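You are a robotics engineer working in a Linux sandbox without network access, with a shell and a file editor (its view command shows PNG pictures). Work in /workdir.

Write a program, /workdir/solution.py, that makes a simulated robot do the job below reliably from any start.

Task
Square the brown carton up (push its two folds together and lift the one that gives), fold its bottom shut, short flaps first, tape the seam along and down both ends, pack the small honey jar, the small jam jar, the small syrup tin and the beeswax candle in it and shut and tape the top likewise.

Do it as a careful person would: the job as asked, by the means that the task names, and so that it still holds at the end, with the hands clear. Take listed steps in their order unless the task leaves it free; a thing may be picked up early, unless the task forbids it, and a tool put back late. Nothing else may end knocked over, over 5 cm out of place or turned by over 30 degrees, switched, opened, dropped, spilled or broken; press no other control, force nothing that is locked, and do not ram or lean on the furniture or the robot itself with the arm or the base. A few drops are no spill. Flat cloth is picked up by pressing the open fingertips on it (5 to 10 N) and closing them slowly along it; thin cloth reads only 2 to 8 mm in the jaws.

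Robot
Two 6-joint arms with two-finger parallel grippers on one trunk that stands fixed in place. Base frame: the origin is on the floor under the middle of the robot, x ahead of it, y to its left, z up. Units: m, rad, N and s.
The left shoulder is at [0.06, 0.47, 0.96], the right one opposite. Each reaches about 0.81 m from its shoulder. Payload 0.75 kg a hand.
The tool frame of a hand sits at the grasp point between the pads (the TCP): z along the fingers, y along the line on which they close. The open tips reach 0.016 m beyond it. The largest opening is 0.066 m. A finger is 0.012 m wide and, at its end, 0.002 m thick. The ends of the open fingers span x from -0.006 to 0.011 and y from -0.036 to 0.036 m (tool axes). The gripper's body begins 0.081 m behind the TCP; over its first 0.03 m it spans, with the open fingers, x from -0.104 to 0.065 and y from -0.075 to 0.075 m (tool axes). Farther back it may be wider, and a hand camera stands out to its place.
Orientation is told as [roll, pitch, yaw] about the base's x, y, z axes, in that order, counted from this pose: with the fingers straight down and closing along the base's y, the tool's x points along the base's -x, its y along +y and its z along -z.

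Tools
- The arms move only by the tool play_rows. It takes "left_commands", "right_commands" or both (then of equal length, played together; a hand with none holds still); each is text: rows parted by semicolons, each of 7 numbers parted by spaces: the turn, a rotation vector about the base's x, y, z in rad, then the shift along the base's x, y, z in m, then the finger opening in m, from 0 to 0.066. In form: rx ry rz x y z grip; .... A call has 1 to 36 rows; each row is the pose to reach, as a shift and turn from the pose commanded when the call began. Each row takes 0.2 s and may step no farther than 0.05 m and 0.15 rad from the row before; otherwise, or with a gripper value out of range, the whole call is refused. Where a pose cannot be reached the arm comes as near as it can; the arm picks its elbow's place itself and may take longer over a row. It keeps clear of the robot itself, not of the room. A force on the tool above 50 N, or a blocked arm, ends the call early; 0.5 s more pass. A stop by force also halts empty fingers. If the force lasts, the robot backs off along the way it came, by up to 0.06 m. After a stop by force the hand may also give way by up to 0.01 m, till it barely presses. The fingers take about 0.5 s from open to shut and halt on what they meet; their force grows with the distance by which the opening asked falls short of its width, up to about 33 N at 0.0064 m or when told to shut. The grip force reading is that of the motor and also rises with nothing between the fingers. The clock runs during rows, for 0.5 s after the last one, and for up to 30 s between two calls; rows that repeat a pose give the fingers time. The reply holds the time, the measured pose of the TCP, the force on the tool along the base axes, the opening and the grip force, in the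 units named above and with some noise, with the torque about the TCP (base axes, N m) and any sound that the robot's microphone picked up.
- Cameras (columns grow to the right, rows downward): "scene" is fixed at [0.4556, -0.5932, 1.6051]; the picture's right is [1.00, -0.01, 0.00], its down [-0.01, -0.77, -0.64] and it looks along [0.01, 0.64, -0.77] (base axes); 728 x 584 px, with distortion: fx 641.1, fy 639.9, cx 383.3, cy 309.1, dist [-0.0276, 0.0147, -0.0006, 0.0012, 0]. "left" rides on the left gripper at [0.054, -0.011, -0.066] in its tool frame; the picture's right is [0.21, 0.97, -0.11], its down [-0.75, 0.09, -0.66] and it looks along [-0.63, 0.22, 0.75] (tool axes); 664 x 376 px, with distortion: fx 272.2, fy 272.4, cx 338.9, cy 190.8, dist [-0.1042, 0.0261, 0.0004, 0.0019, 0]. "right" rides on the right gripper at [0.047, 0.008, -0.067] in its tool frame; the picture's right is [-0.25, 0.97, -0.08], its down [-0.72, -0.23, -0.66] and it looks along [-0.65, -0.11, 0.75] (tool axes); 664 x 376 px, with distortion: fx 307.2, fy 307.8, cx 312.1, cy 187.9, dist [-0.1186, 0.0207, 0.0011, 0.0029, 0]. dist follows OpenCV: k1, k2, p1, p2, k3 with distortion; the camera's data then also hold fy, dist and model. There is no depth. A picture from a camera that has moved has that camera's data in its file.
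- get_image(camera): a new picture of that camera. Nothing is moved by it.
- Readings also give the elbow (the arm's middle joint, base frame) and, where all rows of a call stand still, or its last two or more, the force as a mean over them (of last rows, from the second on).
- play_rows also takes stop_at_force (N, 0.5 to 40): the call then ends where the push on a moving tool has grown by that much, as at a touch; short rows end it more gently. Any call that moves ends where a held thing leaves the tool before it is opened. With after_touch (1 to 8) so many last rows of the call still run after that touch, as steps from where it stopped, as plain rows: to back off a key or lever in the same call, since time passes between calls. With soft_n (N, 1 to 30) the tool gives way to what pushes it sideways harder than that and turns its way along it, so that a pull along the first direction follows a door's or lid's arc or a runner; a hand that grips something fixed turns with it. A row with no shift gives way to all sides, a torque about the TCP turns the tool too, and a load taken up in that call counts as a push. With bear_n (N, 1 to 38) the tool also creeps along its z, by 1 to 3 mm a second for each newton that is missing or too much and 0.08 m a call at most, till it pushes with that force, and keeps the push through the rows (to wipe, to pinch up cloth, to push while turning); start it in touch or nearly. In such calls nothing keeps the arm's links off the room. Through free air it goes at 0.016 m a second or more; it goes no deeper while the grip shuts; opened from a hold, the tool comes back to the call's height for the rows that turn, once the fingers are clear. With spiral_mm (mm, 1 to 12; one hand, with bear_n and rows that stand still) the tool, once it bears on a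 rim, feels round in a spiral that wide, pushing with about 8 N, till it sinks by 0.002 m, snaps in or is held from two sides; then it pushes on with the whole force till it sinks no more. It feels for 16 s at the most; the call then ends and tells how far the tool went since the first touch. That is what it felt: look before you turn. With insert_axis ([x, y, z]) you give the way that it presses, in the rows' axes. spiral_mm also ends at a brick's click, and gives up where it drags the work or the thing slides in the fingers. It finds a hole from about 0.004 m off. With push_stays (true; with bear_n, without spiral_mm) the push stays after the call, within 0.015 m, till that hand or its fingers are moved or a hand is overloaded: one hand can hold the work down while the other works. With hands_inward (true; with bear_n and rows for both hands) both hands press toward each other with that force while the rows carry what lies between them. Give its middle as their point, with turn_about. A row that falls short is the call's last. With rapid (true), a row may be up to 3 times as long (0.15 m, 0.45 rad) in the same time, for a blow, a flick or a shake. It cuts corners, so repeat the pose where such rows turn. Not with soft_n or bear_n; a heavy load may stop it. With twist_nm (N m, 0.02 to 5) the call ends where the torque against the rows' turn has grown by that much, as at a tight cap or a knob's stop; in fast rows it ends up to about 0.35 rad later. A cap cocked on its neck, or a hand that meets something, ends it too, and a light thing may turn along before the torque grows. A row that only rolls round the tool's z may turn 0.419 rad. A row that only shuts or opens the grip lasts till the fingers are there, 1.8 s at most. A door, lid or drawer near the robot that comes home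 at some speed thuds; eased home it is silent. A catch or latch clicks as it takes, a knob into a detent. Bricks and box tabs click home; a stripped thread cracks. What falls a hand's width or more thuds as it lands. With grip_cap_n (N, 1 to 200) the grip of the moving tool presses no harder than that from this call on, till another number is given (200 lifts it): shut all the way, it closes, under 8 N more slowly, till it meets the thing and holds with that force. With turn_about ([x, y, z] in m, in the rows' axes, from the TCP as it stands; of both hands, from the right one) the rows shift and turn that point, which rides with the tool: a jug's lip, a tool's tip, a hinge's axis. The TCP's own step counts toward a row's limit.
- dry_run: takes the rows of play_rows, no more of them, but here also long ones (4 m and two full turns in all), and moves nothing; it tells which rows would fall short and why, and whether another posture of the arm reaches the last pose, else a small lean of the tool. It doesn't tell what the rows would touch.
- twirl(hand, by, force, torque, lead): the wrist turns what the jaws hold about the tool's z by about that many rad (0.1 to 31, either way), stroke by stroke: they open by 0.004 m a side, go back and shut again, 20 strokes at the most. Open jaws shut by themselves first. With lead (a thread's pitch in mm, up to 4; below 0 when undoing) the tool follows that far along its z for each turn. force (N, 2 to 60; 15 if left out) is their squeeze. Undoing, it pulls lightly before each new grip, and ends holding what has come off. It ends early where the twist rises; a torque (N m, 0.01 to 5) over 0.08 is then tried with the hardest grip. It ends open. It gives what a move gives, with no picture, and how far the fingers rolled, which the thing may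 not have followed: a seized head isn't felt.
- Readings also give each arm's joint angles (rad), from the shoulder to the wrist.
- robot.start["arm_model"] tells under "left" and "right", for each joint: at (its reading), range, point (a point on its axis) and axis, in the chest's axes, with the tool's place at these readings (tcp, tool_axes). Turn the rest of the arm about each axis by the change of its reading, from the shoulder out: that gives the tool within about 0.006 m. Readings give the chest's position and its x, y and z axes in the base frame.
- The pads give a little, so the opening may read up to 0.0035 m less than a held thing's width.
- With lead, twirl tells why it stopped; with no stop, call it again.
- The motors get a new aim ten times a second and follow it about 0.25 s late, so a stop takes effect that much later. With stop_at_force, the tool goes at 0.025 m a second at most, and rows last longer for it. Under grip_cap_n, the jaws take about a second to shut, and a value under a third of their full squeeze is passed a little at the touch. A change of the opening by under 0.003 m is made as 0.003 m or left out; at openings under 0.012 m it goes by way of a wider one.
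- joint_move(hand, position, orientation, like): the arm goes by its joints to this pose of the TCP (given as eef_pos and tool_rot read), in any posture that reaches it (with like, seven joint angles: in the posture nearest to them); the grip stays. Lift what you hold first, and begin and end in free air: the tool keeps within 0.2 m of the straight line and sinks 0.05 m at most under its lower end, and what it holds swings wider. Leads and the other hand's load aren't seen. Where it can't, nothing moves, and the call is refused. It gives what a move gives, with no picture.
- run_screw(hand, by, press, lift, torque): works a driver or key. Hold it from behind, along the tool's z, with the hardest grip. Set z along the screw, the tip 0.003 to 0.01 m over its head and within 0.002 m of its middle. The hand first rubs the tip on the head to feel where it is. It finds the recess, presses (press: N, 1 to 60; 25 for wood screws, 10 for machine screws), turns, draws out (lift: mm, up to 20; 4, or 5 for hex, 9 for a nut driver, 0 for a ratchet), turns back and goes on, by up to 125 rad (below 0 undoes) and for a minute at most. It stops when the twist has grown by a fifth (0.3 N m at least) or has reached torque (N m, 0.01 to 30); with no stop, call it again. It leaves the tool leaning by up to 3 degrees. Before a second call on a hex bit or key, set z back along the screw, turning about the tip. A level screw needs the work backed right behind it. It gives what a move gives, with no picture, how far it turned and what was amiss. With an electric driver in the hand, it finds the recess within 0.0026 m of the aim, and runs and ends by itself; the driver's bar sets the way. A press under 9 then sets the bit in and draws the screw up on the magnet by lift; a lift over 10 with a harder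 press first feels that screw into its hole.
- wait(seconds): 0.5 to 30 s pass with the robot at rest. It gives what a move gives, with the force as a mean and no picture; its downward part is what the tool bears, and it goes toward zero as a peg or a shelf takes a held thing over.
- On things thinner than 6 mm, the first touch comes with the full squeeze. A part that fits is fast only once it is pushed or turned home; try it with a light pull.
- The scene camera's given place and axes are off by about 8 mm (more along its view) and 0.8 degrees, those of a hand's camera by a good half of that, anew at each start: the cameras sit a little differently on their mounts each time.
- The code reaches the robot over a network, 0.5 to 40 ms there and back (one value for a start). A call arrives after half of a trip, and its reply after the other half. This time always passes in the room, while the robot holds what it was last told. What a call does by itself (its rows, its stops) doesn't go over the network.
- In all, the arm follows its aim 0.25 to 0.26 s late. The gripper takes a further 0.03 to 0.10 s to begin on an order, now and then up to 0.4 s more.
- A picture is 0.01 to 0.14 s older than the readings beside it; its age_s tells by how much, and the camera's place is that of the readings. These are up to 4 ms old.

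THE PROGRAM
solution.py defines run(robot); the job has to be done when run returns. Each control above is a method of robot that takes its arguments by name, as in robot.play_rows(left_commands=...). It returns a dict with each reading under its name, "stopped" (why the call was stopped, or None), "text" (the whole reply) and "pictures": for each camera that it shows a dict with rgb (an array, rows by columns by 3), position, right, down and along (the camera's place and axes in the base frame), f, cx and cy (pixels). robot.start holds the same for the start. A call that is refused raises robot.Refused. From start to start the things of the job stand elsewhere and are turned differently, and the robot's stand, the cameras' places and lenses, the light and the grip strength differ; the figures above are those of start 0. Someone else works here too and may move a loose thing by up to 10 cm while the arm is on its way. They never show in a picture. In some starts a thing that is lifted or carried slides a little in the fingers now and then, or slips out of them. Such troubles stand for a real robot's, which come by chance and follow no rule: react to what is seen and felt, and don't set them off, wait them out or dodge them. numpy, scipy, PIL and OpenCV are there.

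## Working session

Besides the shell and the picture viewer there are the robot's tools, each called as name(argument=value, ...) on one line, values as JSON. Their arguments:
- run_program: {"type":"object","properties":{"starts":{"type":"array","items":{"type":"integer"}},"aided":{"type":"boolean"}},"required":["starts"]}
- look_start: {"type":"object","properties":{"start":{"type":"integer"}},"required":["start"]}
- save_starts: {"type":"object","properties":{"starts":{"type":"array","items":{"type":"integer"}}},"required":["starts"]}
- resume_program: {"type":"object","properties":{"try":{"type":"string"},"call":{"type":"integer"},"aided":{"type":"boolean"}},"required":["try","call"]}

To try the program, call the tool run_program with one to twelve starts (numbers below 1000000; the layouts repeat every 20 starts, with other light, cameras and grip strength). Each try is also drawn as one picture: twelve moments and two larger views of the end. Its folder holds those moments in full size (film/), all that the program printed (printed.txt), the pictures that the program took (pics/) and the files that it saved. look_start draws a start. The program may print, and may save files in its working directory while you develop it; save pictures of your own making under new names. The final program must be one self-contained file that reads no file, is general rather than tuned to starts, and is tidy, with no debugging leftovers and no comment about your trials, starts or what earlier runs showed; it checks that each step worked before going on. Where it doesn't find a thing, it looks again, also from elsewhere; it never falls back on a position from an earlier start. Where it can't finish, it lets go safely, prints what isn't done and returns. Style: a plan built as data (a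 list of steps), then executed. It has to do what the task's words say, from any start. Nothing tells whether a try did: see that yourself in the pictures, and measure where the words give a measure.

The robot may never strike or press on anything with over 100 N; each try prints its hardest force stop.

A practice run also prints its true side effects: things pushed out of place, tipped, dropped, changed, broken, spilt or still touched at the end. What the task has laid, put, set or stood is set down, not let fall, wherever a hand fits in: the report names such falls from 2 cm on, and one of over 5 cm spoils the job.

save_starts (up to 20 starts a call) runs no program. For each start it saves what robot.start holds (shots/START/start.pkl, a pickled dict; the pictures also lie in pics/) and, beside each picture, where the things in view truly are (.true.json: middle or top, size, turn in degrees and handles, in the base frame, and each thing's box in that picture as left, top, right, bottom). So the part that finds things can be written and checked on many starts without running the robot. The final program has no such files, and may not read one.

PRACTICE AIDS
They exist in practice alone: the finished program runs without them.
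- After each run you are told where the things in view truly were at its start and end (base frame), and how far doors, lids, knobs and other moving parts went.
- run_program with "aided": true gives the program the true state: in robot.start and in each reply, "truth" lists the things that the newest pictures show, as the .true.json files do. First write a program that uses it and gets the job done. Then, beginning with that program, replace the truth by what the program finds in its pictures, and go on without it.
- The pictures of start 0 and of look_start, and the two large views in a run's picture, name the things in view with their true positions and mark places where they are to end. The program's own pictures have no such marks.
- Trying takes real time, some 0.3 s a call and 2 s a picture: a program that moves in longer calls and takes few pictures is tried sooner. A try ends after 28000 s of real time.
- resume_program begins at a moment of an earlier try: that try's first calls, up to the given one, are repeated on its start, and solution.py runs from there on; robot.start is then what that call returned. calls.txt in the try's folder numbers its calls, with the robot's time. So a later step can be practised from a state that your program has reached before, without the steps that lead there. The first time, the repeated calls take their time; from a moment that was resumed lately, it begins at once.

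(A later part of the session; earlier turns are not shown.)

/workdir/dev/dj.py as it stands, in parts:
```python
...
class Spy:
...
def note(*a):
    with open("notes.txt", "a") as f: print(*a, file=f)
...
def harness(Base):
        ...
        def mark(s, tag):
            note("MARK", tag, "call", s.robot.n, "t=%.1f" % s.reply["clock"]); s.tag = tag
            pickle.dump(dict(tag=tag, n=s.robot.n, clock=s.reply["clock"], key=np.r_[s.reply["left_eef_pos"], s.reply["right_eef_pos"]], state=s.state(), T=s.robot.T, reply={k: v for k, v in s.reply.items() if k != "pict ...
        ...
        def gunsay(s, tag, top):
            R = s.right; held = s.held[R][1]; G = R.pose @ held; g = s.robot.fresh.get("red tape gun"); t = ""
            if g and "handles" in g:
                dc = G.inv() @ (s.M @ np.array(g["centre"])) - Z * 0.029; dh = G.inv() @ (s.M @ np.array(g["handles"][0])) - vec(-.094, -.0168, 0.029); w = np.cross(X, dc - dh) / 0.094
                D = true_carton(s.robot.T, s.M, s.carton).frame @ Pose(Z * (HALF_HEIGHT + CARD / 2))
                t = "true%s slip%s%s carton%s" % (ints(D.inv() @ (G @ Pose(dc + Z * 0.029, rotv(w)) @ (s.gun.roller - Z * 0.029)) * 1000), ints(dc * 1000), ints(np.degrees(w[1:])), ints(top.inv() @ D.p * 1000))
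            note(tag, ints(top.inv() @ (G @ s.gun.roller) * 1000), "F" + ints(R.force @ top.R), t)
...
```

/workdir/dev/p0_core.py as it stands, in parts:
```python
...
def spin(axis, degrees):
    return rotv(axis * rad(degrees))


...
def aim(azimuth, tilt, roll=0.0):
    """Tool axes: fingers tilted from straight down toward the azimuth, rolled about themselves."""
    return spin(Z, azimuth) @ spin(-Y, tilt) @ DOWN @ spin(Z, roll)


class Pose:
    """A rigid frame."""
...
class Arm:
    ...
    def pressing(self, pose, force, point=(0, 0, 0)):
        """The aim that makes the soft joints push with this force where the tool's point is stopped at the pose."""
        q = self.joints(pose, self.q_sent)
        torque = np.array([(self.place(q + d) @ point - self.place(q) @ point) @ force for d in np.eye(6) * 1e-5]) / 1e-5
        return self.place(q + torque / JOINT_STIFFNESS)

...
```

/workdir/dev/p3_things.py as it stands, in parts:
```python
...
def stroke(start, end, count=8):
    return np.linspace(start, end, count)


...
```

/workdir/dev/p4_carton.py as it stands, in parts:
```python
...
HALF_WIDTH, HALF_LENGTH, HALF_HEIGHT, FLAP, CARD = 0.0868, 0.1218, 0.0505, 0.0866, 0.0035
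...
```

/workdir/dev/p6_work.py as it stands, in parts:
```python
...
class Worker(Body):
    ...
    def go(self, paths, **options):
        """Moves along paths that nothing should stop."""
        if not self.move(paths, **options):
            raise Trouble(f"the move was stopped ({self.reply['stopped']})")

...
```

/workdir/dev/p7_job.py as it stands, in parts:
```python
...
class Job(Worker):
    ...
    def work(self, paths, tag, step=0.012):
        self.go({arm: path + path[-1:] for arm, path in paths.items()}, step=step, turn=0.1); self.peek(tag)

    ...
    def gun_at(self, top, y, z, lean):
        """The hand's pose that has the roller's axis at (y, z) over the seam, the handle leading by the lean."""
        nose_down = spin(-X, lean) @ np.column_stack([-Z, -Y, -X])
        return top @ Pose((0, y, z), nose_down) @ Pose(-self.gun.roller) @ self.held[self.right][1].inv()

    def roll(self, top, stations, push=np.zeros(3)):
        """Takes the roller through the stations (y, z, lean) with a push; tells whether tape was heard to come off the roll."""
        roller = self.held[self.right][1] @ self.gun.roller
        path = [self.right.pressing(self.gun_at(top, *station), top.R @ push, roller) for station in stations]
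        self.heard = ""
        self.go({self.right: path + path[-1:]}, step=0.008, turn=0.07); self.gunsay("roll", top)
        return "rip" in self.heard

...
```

```bash
cd /workdir/dev; cat > x1.py <<'E'
def run(robot):
    j = harness(Job)(robot); L, R = j.arms
    top, end = j.carton.frame @ Pose(Z * (HALF_HEIGHT + CARD / 2)), HALF_LENGTH + 0.014
    def at(*s): return j.gun_at(top, *s)
    for beta in (30, 20, 10, 0):
        T = top @ Pose((0, -end, -0.03), spin(Y, beta)); note("roll beta", beta)
        try:
            j.roll(T, [(-0.02, 0, -72)])
            if j.roll(T, [(0, 0, -72)], Y * 6.5): break
        except Trouble as e: note("TROUBLE", e)
    j.roll(top, [(-end - 0.03, -0.02, -60), (-end - 0.14, 0.0, -30), (-end - 0.1, 0.06, 0), (-0.112, 0.06, 0)])
    B = [top @ Pose((x, y, z), aim(-130, 45)) for x, y, z in ((0.15, 0.06, 0.08), (0.035, -0.02, 0.03), (0.03, -0.02, 0.002))]
    if 1:
        j.roll(top, [(-0.1, 0.04, 0)])
        for F in np.arange(0, 8, 0.5):
            if j.roll(top, [(-0.1, 0.018, 5)], Z * -F): break
        note("roll F", F); j.roll(top, stroke((-0.1, 0.018, 5), (-0.04, 0.018, 0), 3), Z * -8)
    j.go({L: [top @ Pose((0, 0.02, z), aim(-90, 45)) for z in (0.002, 0.075)] + [(B[0], 0.0)]}, step=0.02)
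    j.roll(top, [(-0.03, 0.05, 10), (0.124, 0.05, 35), (end, 0.045, 60), (end + 0.025, 0.02, 65), (end + 0.025, -0.006, 65)])
    j.work({L: [B[1], B[2], L.pressing(B[2], Z * -22)]}, "again", step=0.02); j.mark("again")
    for ys in ((0.018, -0.018, 0.018), (0.022, -0.024, 0.022), (0.07, 0.024, -0.022, 0.024), (0.06, 0.015, -0.03, 0.015), (0.06, 0.015, -0.03, -0.03, 0.015)):
        j.go({R: [at(end + ys[0], -0.006, 65)] * 2}, step=0.01); j.heard = ""
        j.go({R: [at(end + y, -0.006, 65) for y in ys[1:]]}, step=0.047); j.gunsay("roll dab%d" % (min(ys) * 1000), top)
        if j.heard: break
E
./mkx x1.py
```

```text
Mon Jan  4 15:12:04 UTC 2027
```

resume_program(try="087_start125", call=174, aided=true)

```text
start 125: the program crashed; ended at 388 s after 38 calls; force stops 0; side effects: gift carton back bottom is still touched; gift tape gun is still touched; picture: runs/091_start125/film.png
truly, at the start (base frame, m): brown carton middle [0.454, -0.031, 0.742], turned -104.0 degrees; small honey jar middle [0.495, -0.432, 0.774], turned 9.0 degrees; brown carton inside top [0.411, -0.02, 0.829], turned -104.0 degrees; small jam jar middle [0.394, 0.175, 0.771], turned 138.0 degrees; small syrup tin middle [0.572, 0.195, 0.776], turned -62.0 degrees; beeswax candle middle [0.269, -0.387, 0.77], turned 114.0 degrees; brown carton back bottom flap middle [0.321, -0.173, 0.752], turned to 0.0 degrees (shut 90.0, open 0.0); brown carton left bottom flap middle [0.375, 0.025, 0.749], turned to 0.0 degrees (shut 90.0, open 0.0); brown carton back wall middle [0.412, -0.196, 0.752], turned to 178.0 degrees (shut 90.0, open 0.0); brown carton front bottom flap middle [0.363, -0.008, 0.742], turned to 0.0 degrees (shut 90.0, open 0.0); brown carton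 left wall middle [0.463, 0.003, 0.749], turned to 2.0 degrees (shut 90.0, open 0.0); brown carton back top flap middle [0.503, -0.219, 0.752], turned to 0.0 degrees (shut 90.0, open 0.0); brown carton left top flap middle [0.55, -0.019, 0.749], turned to 0.0 degrees (shut 90.0, open 0.0); brown carton front top flap middle [0.545, -0.054, 0.742], turned to 0.0 degrees (shut 90.0, open 0.0); red tape gun middle [0.395, -0.54, 0.769], turned -36.0 degrees; carton leaflet middle [0.754, -0.194, 0.873], turned -99.0 degrees
truly, at the end (base frame, m): brown carton middle [0.339, -0.13, 0.877], turned -49.0 degrees; small honey jar middle [0.495, -0.432, 0.774], turned 9.0 degrees; small jam jar middle [0.505, 0.311, 0.771], turned 138.0 degrees; small syrup tin middle [0.575, 0.197, 0.776], turned -67.0 degrees; beeswax candle middle [0.269, -0.387, 0.77], turned 114.0 degrees; brown carton back bottom flap middle [0.441, -0.049, 0.927], turned to 90.0 degrees (shut 90.0, open 0.0); brown carton right bottom flap middle [0.459, -0.133, 0.924], turned to 89.7 degrees (shut 90.0, open 0.0); brown carton back wall middle [0.474, -0.02, 0.877], turned to 92.3 degrees (shut 90.0, open 0.0); red tape gun middle [0.26, 0.134, 0.943], turned -16.0 degrees; brown carton front bottom flap middle [0.365, -0.107, 0.953], turned to 53.2 degrees (shut 90.0, open 0.0); brown carton left bottom flap middle [0.353, -0.017, 0.924], turned to 89.7 degrees (shut 90.0, open 0.0); brown carton right wall middle [0.487, -0.167, 0.877], turned to 87.7 degrees (shut 90.0, open 0.0); brown carton left wall middle [0.326, 0.017, 0.877], turned to 87.7 degrees (shut 90.0, open 0.0); brown carton back top flap middle [0.473, -0.021, 0.783], turned to 0.8 degrees (shut 90.0, open 0.0); brown carton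 right top flap middle [0.487, -0.167, 0.787], turned to -0.0 degrees (shut 90.0, open 0.0); brown carton front top flap middle [0.339, -0.13, 0.783], turned to 0.1 degrees (shut 90.0, open 0.0)
truly, parts that move: brown carton back bottom flap turns from 90 (shut) to 0 (open) degrees: 0 at the start, 0 to 90.3 on the way, 90 at the end; brown carton left bottom flap turns from 90 (shut) to 0 (open) degrees: 0 at the start, 0 to 90 on the way, 89.7 at the end; brown carton back wall turns from 90 (shut) to 0 (open) degrees: 178 at the start, 92.2 to 178 on the way, 92.3 at the end; brown carton front bottom flap turns from 90 (shut) to 0 (open) degrees: 0 at the start, 0 to 90.3 on the way, 53.2 at the end; brown carton left wall turns from 90 (shut) to 0 (open) degrees: 2 at the start, 2 to 87.8 on the way, 87.7 at the end; brown carton back top flap turns from 90 (shut) to 0 (open) degrees: 0 at the start, 0 to 1.6 on the way, 0.8 at the end; brown carton left top flap turns from 90 (shut) to 0 (open) degrees: 0 at the start, 0 to 0 on the way, 0 at the end; brown carton front top flap turns from 90 (shut) to 0 (open) degrees: 0 at the start, -0.6 to 0.7 on the way, 0.1 at the end
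resumed 087_start125 start 0.0004
Traceback (most recent call last):
  File "solution.py", line 1906, in run
    j.go({R: [at(end + y, -0.006, 65) for y in ys[1:]]}, step=0.047); j.gunsay("roll dab%d" % (min(ys) * 1000), top)
    ~~~~^^^^^^^^^^^^^^^^^^^^^^^^^^^^^^^^^^^^^^^^^^^^^^^^^^^^^^^^^^^^
  File "solution.py", line 1060, in go
    raise Trouble(f"the move was stopped ({self.reply['stopped']})")
<run_path>.Trouble: the move was stopped (stopped in row 5 (right hand): the arm was blocked; the commanded pose is now the measured one)
```

```bash
cd /workdir/dev; cut -c1-75 ../runs/091*/notes.txt | sed 's/carton.*//' | tr '\n' ';' | sed 's/roll //g'
```

```text
beta 30;(1,-21,4) F(-6,6,-6) true(101,-181,-81) slip(1,2,-35)(34,1) ;(1,15,-1) F(14,-9,-2) true(101,-143,-87) slip(1,2,-35)(35,1) ;beta 20;(0,-21,3) F(2,-1,0) true(109,-183,-64) slip(1,3,-35)(35,1) ;(-1,15,-3) F(12,-7,-6) true(108,-142,-70) slip(1,3,-36)(35,1) ;beta 10;(1,-22,3) F(-7,6,-2) true(114,-183,-43) slip(1,2,-35)(35,1) ;(-2,14,-6) F(12,-7,-9) true(108,-142,-54) slip(1,3,-34)(34,1) ;beta 0;(2,-23,3) F(-7,6,2) true(115,-185,-22) slip(1,2,-35)(34,1) ;(-5,15,-8) F(8,-7,-12) true(110,-142,-36) slip(1,3,-35)(35,1) ;(2,-111,58) F(12,-4,-4) true(94,-116,69) slip(5,1,-28)(28,0) ;(2,-98,43) F(0,0,0) true(95,-102,56) slip(4,1,-28)(28,0) ;(4,-98,21) F(0,0,1) true(94,-101,33) slip(5,1,-27)(28,0) ;(3,-99,19) F(1,-1,0) true(93,-101,31) slip(5,1,-27)(28,0) ;(1,-98,17) F(1,0,-1) true(91,-99,29) slip(4,1,-27)(28,0) ;(0,-99,15) F(1,-1,0) true(91,-101,25) slip(5,1,-27)(28,0) ;(-1,-99,13) F(-2,0,-1) true(89,-102,22) slip(5,1,-26)(27,0) ;(-1,-99,12) F(-1,0,0) true(90,-102,21) slip(6,1,-27)(27,0) ;(-1,-100,11) F(0,-2,1) true(90,-102,21) slip(5,1,-27)(27,0) ;(-3,-100,9) F(1,1,1) true(88,-104,18) slip(5,1,-27)(27,1) ;(-3,-100,8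) F(1,1,1) true(87,-101,17) slip(5,1,-27)(28,0) ;(-3,-100,7) F(-1,-1,0) true(89,-103,16) slip(5,1,-28)(28,0) ;(-3,-100,7) F(-1,0,0) true(89,-103,16) slip(5,1,-28)(28,0) ;(-3,-100,7) F(-1,-1,-1) true(87,-105,16) slip(5,1,-27)(28,1) ;(-3,-100,7) F(0,-1,1) true(89,-103,16) slip(5,1,-28)(28,0) ;(-3,-100,7) F(1,0,3) true(88,-104,16) slip(5,1,-27)(28,0) ;(-5,-100,6) F(-1,0,0) true(92,-101,17) slip(4,0,-29)(29,0) ;(-5,-99,6) F(1,-2,2) true(90,-103,16) slip(4,1,-29)(29,1) ;F 7.5;(-7,-43,-2) F(12,-1,-6) true(101,-47,13) slip(2,1,-33)(33,0) ;(2,163,-4) F(0,1,-1) true(96,173,4) slip(5,1,-27)(28,0) ;again L(32,-19,55) e(-6,-18,60) F(-1,-17,30) R(17,321,160) e(0,2,3) F(1,1,0;    (5,-1,0) yaw2 sh-2/-2;MARK again call 32 t=380.7;dab-18 (4,154,0) F(-8,-9,-3) true(96,168,7) slip(4,0,-27)(28,0) ;dab-24 (2,159,-1) F(-8,-10,-3) true(94,174,3) slip(5,-1,-27)(28,-1) ca;TEXT 38 stopped in row 5 (right hand): the arm was blocked; the commanded p;
```

```bash
cd /workdir/dev; wc -l p*.py dj.py; cat all.sh; cat p0_core.py p1_sight.py
```

```text
  302 p0_core.py
   73 p1_sight.py
  152 p2_flat.py
  300 p3_things.py
   85 p4_carton.py
   87 p5_robot.py
  298 p6_work.py
  473 p7_job.py
   14 plot.py
  113 dj.py
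 1897 total
ALL="square_up stand_up fold_first fold_long tape turn_over pack:a:0 pack:b:1 pack:c:2 pack:d:3 fold_first:top fold_long:top tape:top"
import contextlib
import heapq
import itertools
import math

import cv2
import numpy as np
from scipy.optimize import least_squares
from scipy.spatial.transform import Rotation

X, Y, Z = np.eye(3)
DOWN = np.diag([-1.0, 1.0, -1.0])
HANDS = ("left", "right")
rad, deg = math.radians, math.degrees


class Trouble(Exception):
    """A step did not do what it should."""


# ---------------------------------------------------------------- geometry

def vec(*values):
    return np.array(values, float)


def norm(v):
    return float(np.linalg.norm(v))


def unit(v):
    return np.asarray(v, float) / norm(v)


def wrap(angle):
    return (angle + np.pi) % (2 * np.pi) - np.pi


def rotv(v):
    return cv2.Rodrigues(np.asarray(v, float))[0]


def logr(turn):
    return Rotation.from_matrix(turn).as_rotvec()


def spin(axis, degrees):
    return rotv(axis * rad(degrees))


def heading(v):
    return deg(math.atan2(v[1], v[0]))


def aim(azimuth, tilt, roll=0.0):
    """Tool axes: fingers tilted from straight down toward the azimuth, rolled about themselves."""
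    return spin(Z, azimuth) @ spin(-Y, tilt) @ DOWN @ spin(Z, roll)


class Pose:
    """A rigid frame."""

    def __init__(self, p=(0, 0, 0), R=np.eye(3)):
        self.p, self.R = np.array(p, float), R

    def __matmul__(self, other):
        if isinstance(other, Pose):
            return Pose(self.p + self.R @ other.p, self.R @ other.R)
        return self.p + np.asarray(other, float) @ self.R.T

    def __add__(self, shift):
        return Pose(self.p + shift, self.R)

    def inv(self):
        return Pose(-self.p @ self.R, self.R.T)

    def blend(self, other, share):
        return Pose(self.p + share * (other.p - self.p), rotv(share * logr(other.R @ self.R.T)) @ self.R)


# ---------------------------------------------------------------- arms

UPPER_ARM, FOREARM, WRIST_TO_TCP, CRANK = 0.30585, 0.3, 0.1998, 0.19595
JOINT_LOW = vec(-3.0, -1.75, 0.33, -3.0, -1.80, -3.02)
JOINT_HIGH = vec(3.0, 1.20, 3.05, 3.0, 2.17, 3.02)
JOINT_PACE = vec(0.07, 0.07, 0.08, 0.11, 0.11, 0.13)
JOINT_SWEEP = vec(0.6, 0.6, 0.45, 0.2, 0.22, 0.12)
RELAXED = vec(0, 0, 1.6, 0, 1.2, 0)
JOINT_SAG = vec(0, 0.041, 0.025, 0.08, 0.03, 0)
JOINT_DRAG = vec(0.003, 0.007, 0.009, 0.0027, 0.0045, 0.0036)
JOINT_DRAG_BY_LEVER = vec(0, 0.023, 0, 0, 0, 0)
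JOINT_STIFFNESS = vec(200, 265, 227, 30, 60, 20)
LEAST_BEND = 0.16
OPEN = 0.066
TIP = Pose((0.0025, 0, 0.016))


class Arm:
    """One arm. Its poses are those of the point between the fingertips, as they truly lie."""

    def __init__(self, name, start):
        self.name = name
        self.side = 1 if name == "left" else -1
        self.shoulder = vec(0.06, 0.47 * self.side, 0.96)
        self.errors = np.zeros(12)
        self.load = (0.0, np.zeros(3))
        self.bulk = np.zeros((0, 4))
        self.read(start)
        self.hold_here()
        self.grip = min(self.width, OPEN) if start[name + "_gripper_force"] < 4 else 0.0

    def read(self, reply):
        name = self.name
        self.reading = Pose(reply[name + "_eef_pos"],
                            Rotation.from_euler("xyz", reply[name + "_tool_rot"]).as_matrix() @ DOWN)
        near = np.array(reply[name + "_joint angles"])[[0, 1, 3, 4, 5, 6]]
        near[[0, 3, 5]] *= -self.side
        self.q = self.solve(self.reading, near) if abs(near[4]) > 0.3 and near[2] > 0.6 else near
        self.force = np.array(reply[name + "_contact_force"])
        self.width = reply[name + "_grip_width"]

    def hold_here(self):
        """After a stop the robot holds the arm by an aim of its own, which is only roughly known till the next swing."""
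        self.q_sent, self.lead, self.adrift = self.q, np.zeros(6), True
        self.sent = self.command(self.q)

    def levers(self, q, point):
        """The arm of a weight at this point of the tool about each joint."""
        height = (self.chain(q) @ point)[2]
        return np.array([height - (self.chain(q + d) @ point)[2] for d in np.eye(6) * 1e-5]) / 1e-5

    def command(self, q):
        """Takes q as the next aim; returns the pose to ask for, ahead of the joints' friction and sag."""
        self.lead = np.clip(self.lead + (q - self.q_sent) / 0.0015, -1, 1)
        self.q_sent = q
        own = self.levers(q, vec(0, 0, -0.11))
        sag = JOINT_SAG * own + self.load[0] * self.levers(q, self.load[1]) / JOINT_STIFFNESS
        return self.chain(q - sag + self.lead * (JOINT_DRAG + JOINT_DRAG_BY_LEVER * np.abs(own)))

    def chain(self, q):
        """The TCP as the motors would read it at these joint angles."""
        waist = rotv(Z * q[0])
        forearm = waist @ rotv(Y * (q[1] + q[2]))
        R = forearm @ rotv(Z * q[3]) @ rotv(Y * q[4]) @ rotv(Z * q[5])
        upper = waist @ vec(math.sin(q[1] + CRANK), 0, math.cos(q[1] + CRANK))
        return Pose(self.shoulder + upper * UPPER_ARM + forearm[:, 2] * FOREARM + R[:, 2] * WRIST_TO_TCP, R)

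    def solve(self, tcp, near):
        wrist = tcp.p - tcp.R[:, 2] * WRIST_TO_TCP - self.shoulder
        d = min(max(norm(wrist), 0.05), UPPER_ARM + FOREARM - 1e-5)
        waist = math.atan2(wrist[1], wrist[0])
        lift = (math.atan2(norm(wrist[:2]), wrist[2]) - CRANK
                - math.acos((UPPER_ARM ** 2 + d * d - FOREARM ** 2) / (2 * UPPER_ARM * d)))
        elbow = CRANK + math.acos((d * d - UPPER_ARM ** 2 - FOREARM ** 2) / (2 * UPPER_ARM * FOREARM))
        M = (rotv(Z * waist) @ rotv(Y * (lift + elbow))).T @ tcp.R
        twist, bend = math.atan2(M[1, 2], M[0, 2]), math.acos(min(1.0, max(-1.0, M[2, 2])))
        roll = math.atan2(M[2, 1], -M[2, 0])
        if near[4] < 0:
            twist, bend, roll = wrap(twist + np.pi), -bend, wrap(roll + np.pi)
        return vec(waist, lift, elbow, twist, bend, roll)

    def place(self, q, errors=None):
        """The true fingertip pose at these joint readings."""
        e = self.errors if errors is None else errors
        return self.chain(q + e[:6]) @ Pose(R=rotv(e[6:9])) @ TIP + e[9:12]

    def joints(self, pose, near=RELAXED):
        e = self.errors
        return self.solve((pose + -e[9:12]) @ TIP.inv() @ Pose(R=rotv(-e[6:9])), near) - e[:6]

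    def pressing(self, pose, force, point=(0, 0, 0)):
        """The aim that makes the soft joints push with this force where the tool's point is stopped at the pose."""
        q = self.joints(pose, self.q_sent)
        torque = np.array([(self.place(q + d) @ point - self.place(q) @ point) @ force for d in np.eye(6) * 1e-5]) / 1e-5
        return self.place(q + torque / JOINT_STIFFNESS)

    def reaches(self, pose, near=RELAXED, margin=0.0):
        q = self.joints(pose, near)
        return bool(np.all(q > JOINT_LOW + margin) and np.all(q < JOINT_HIGH - margin))

    @property
    def pose(self):
        return self.place(self.q)

    @property
    def goal(self):
        return self.place(self.q_sent)

    @property
    def has_card(self):
        return 0.001 < self.width < 0.006


class Body:
    """Both arms, moved through lists of waypoints: poses, openings, or (pose, opening) pairs."""

    heard = ""

    def __init__(self, robot):
        self.robot = robot
        self.left, self.right = (Arm(name, robot.start) for name in HANDS)
        self.arms = (self.left, self.right)
        self.reply = robot.start

    def move(self, paths, step=0.03, turn=0.12, by_joints=False, **options):
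        """Plays the paths in step with each other; tells whether they ran to their end."""
        rows = {arm: [] for arm in paths}
        now = {arm: (arm.goal, arm.q_sent, arm.grip) for arm in paths}
        for i in range(max(map(len, paths.values()))):
            ends = {}
            for arm, path in paths.items():
                point = path[min(i, len(path) - 1)]
                if not isinstance(point, tuple):
                    point = (point, now[arm][2]) if isinstance(point, Pose) else (now[arm][0], point)
                ends[arm] = point
            count = max(math.ceil(max(norm(end.p - now[arm][0].p) / step,
                                      norm(logr(end.R @ now[arm][0].R.T)) / turn, 1) - 1e-3)
                        for arm, (end, _) in ends.items())
            for _ in range(8):
                legs = {arm: self.leg(arm, *now[arm][:2], ends[arm][0], count, by_joints) for arm in paths}
                haste = max(self.haste(arm, [now[arm][1]] + leg) for arm, leg in legs.items())
                if haste <= 1:
                    break
                count = math.ceil(count * min(haste, 1.6))
            else:
                raise Trouble("a path passes a posture that the wrist cannot follow")
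            for arm, leg in legs.items():
                rows[arm] += [(q, ends[arm][1]) for q in leg]
                now[arm] = (ends[arm][0], leg[-1], ends[arm][1])
        return self.play(rows, **options)

    @staticmethod
    def leg(arm, start, q, end, count, by_joints):
        leg = []
        last = arm.joints(end, q) if by_joints else None
        for i in range(1, count + 1):
            if by_joints:
                leg.append(q + (last - q) * i / count)
            else:
                leg.append(arm.joints(start.blend(end, i / count), leg[-1] if leg else q))
            if (np.any(leg[-1] < np.minimum(JOINT_LOW, q - 1e-3)) or np.any(leg[-1] > np.maximum(JOINT_HIGH, q + 1e-3))
                    or abs(leg[-1][4]) < min(LEAST_BEND, abs(q[4]) - 1e-3)):
                raise Trouble(f"the {arm.name} arm does not reach {end.p.round(3)} (joints {leg[-1].round(2)})")
        return leg

    @staticmethod
    def haste(arm, leg):
        """The largest step of a leg, as a share of what one row may take."""
        poses = [arm.chain(q) for q in leg]
        return max([np.abs(np.diff(leg, axis=0) / (2 * JOINT_PACE)).max()]
                   + [max(norm(b.p - a.p) / 0.047, norm(logr(b.R @ a.R.T)) / 0.143) for a, b in zip(poses, poses[1:])])

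    def play(self, rows, **options):
        arms = list(rows)
        table = [[(arm.sent, arm.grip) for arm in arms]]
        for row in zip(*rows.values()):
            last, new = table[-1], [(arm.command(q), grip) for arm, (q, grip) in zip(arms, row)]
            parts = max(math.ceil(max(norm(b.p - a.p) / 0.049, norm(logr(b.R @ a.R.T)) / 0.147, 1))
                        for (a, _), (b, _) in zip(last, new))
            table += [[(a.blend(b, (i + 1) / parts), grip) for (a, _), (b, grip) in zip(last, new)] for i in range(parts)]
        for first in range(1, len(table), 36):
            commands = {}
            for arm, path in zip(arms, zip(*table[first:first + 36])):
                commands[arm.name + "_commands"] = "; ".join(
                    " ".join(f"{n:.5f}" for n in (*logr(pose.R @ arm.sent.R.T), *(pose.p - arm.sent.p), grip))
                    for pose, grip in path)
                arm.sent, arm.grip = path[-1]
            self.take(self.robot.play_rows(**commands, **options))
            if self.reply["stopped"]:
                return False
        return True

    def swing(self, arm, pose, near=RELAXED):
        """Goes by the joints, also into another posture of the wrist."""
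        q = arm.joints(pose, near)
        arm.sent, arm.adrift = arm.command(q), False
        like = np.insert(q * vec(-arm.side, 1, 1, -arm.side, 1, -arm.side), 2, 0)
        self.take(self.robot.joint_move(hand=arm.name, position=arm.sent.p.tolist(), like=like.tolist(),
                                        orientation=Rotation.from_matrix(arm.sent.R @ DOWN).as_euler("xyz").tolist()))

    def take(self, reply):
        self.reply = reply
        self.heard += "".join(line for line in reply["text"].splitlines() if line.startswith("heard"))
        for arm in self.arms:
            arm.read(reply)
            if reply["stopped"]:
                arm.hold_here()

    def settle(self, targets, tolerance=0.002, tries=3):
        """Trims the commands till the soft arms truly stand at their targets."""
        for _ in range(tries):
            paths = {}
            for arm, target in targets.items():
                shift, turn = target.p - arm.pose.p, logr(target.R @ arm.pose.R.T)
                if norm(shift) > 0.04:
                    raise Trouble(f"the {arm.name} hand is held up")
                if norm(shift) > tolerance or norm(turn) > 12 * tolerance:
                    paths[arm] = [Pose(arm.goal.p + 0.9 * shift, rotv(0.8 * turn) @ arm.goal.R)]
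            if not paths:
                return
            self.move(paths)



# ---------------------------------------------------------------- cameras

CARD_TONE = vec(0.19, 0.31, 0.15)


class Camera:
    """A camera, and what is learnt about it: how it truly sits and in what tone it shows the card."""

    def __init__(self, name, arm=None):
        self.name, self.arm = name, arm
        self.errors = np.zeros(6)
        self.cast = np.zeros(3)


class View:
    """One picture, and where it was taken from."""

    def __init__(self, camera, picture):
        self.camera = camera
        u, _, v = np.linalg.svd(np.column_stack([picture["right"], picture["down"], picture["along"]]))
        self.mount = Pose(picture["position"], u @ v)
        if camera.arm:
            self.mount, self.q = camera.arm.reading.inv() @ self.mount, camera.arm.q
        self.focus = vec(picture["f"], picture.get("fy", picture["f"]))
        self.centre = vec(picture["cx"], picture["cy"])
        self.lens = np.array(picture.get("dist", np.zeros(5)), float)
        self.rgb = np.asarray(picture["rgb"])
        self.smooth = cv2.GaussianBlur(self.rgb.astype(np.float32), (0, 0), 0.8)
        self.size = vec(*self.rgb.shape[1::-1])
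        self.free = None

    @property
    def pose(self):
        arm, errors = self.camera.arm, self.camera.errors
        holder = arm.place(self.q) @ TIP.inv() if arm else Pose()
        return holder @ self.mount @ Pose(errors[:3], rotv(errors[3:]))

    def project(self, points, pose=None):
        """Pixels of the points; far outside the picture for those beside or behind the camera."""
        local = (pose or self.pose).inv() @ points
        ahead = local[..., 2] > 0.4 * np.linalg.norm(local, axis=-1)
        x, y = np.moveaxis(local[..., :2] / np.where(ahead, local[..., 2], 1.0)[..., None], -1, 0)
        k1, k2, p1, p2, k3 = self.lens
        r = x * x + y * y
        swell = 1 + r * (k1 + r * (k2 + r * k3))
        bent = np.stack([x * swell + 2 * p1 * x * y + p2 * (r + 2 * x * x),
                         y * swell + 2 * p2 * x * y + p1 * (r + 2 * y * y)], -1)
        return np.where(ahead[..., None], bent * self.focus + self.centre, -1e4)

    def holds(self, pixels):
        return np.all((pixels > 2) & (pixels < self.size - 3), axis=-1)

    def shows(self, pixels):
        """Whether the pixels lie in the picture and off the robot, which is the grey that reaches in from its border."""
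        if self.free is None:
            tones = self.tones(lattice(*map(np.arange, self.size)))
            grey = (greyness(tones) & (tones[..., 2] < 0.15)).astype(np.uint8)
            _, patches = cv2.connectedComponents(np.pad(cv2.morphologyEx(grey, cv2.MORPH_OPEN, np.ones((5, 5))), 1, constant_values=1))
            self.free = cv2.dilate((patches == patches[0, 0]).astype(np.uint8), np.ones((7, 7)))[1:-1, 1:-1] == 0
        return self.free[tuple(np.moveaxis(np.clip(pixels + 0.5, 0, self.size - 1).astype(int), -1, 0))]

    def colours(self, pixels):
        flat = pixels.reshape(-1, 2).astype(np.float32)
        rows = np.resize(flat, (len(flat) // 256 + 1, 256, 2))
        colours = cv2.remap(self.smooth, rows, None, cv2.INTER_LINEAR, borderMode=cv2.BORDER_REPLICATE)
        return colours.reshape(-1, 3)[:len(flat)].reshape(*pixels.shape[:-1], 3)

    def tones(self, pixels):
        """Logs of red over green, of green over blue and of the brightness, without the camera's cast."""
        red, green, blue = np.moveaxis(np.log(self.colours(pixels) + 4), -1, 0)
        return np.stack([red - green, green - blue, green - math.log(128)], -1) - self.camera.cast
```

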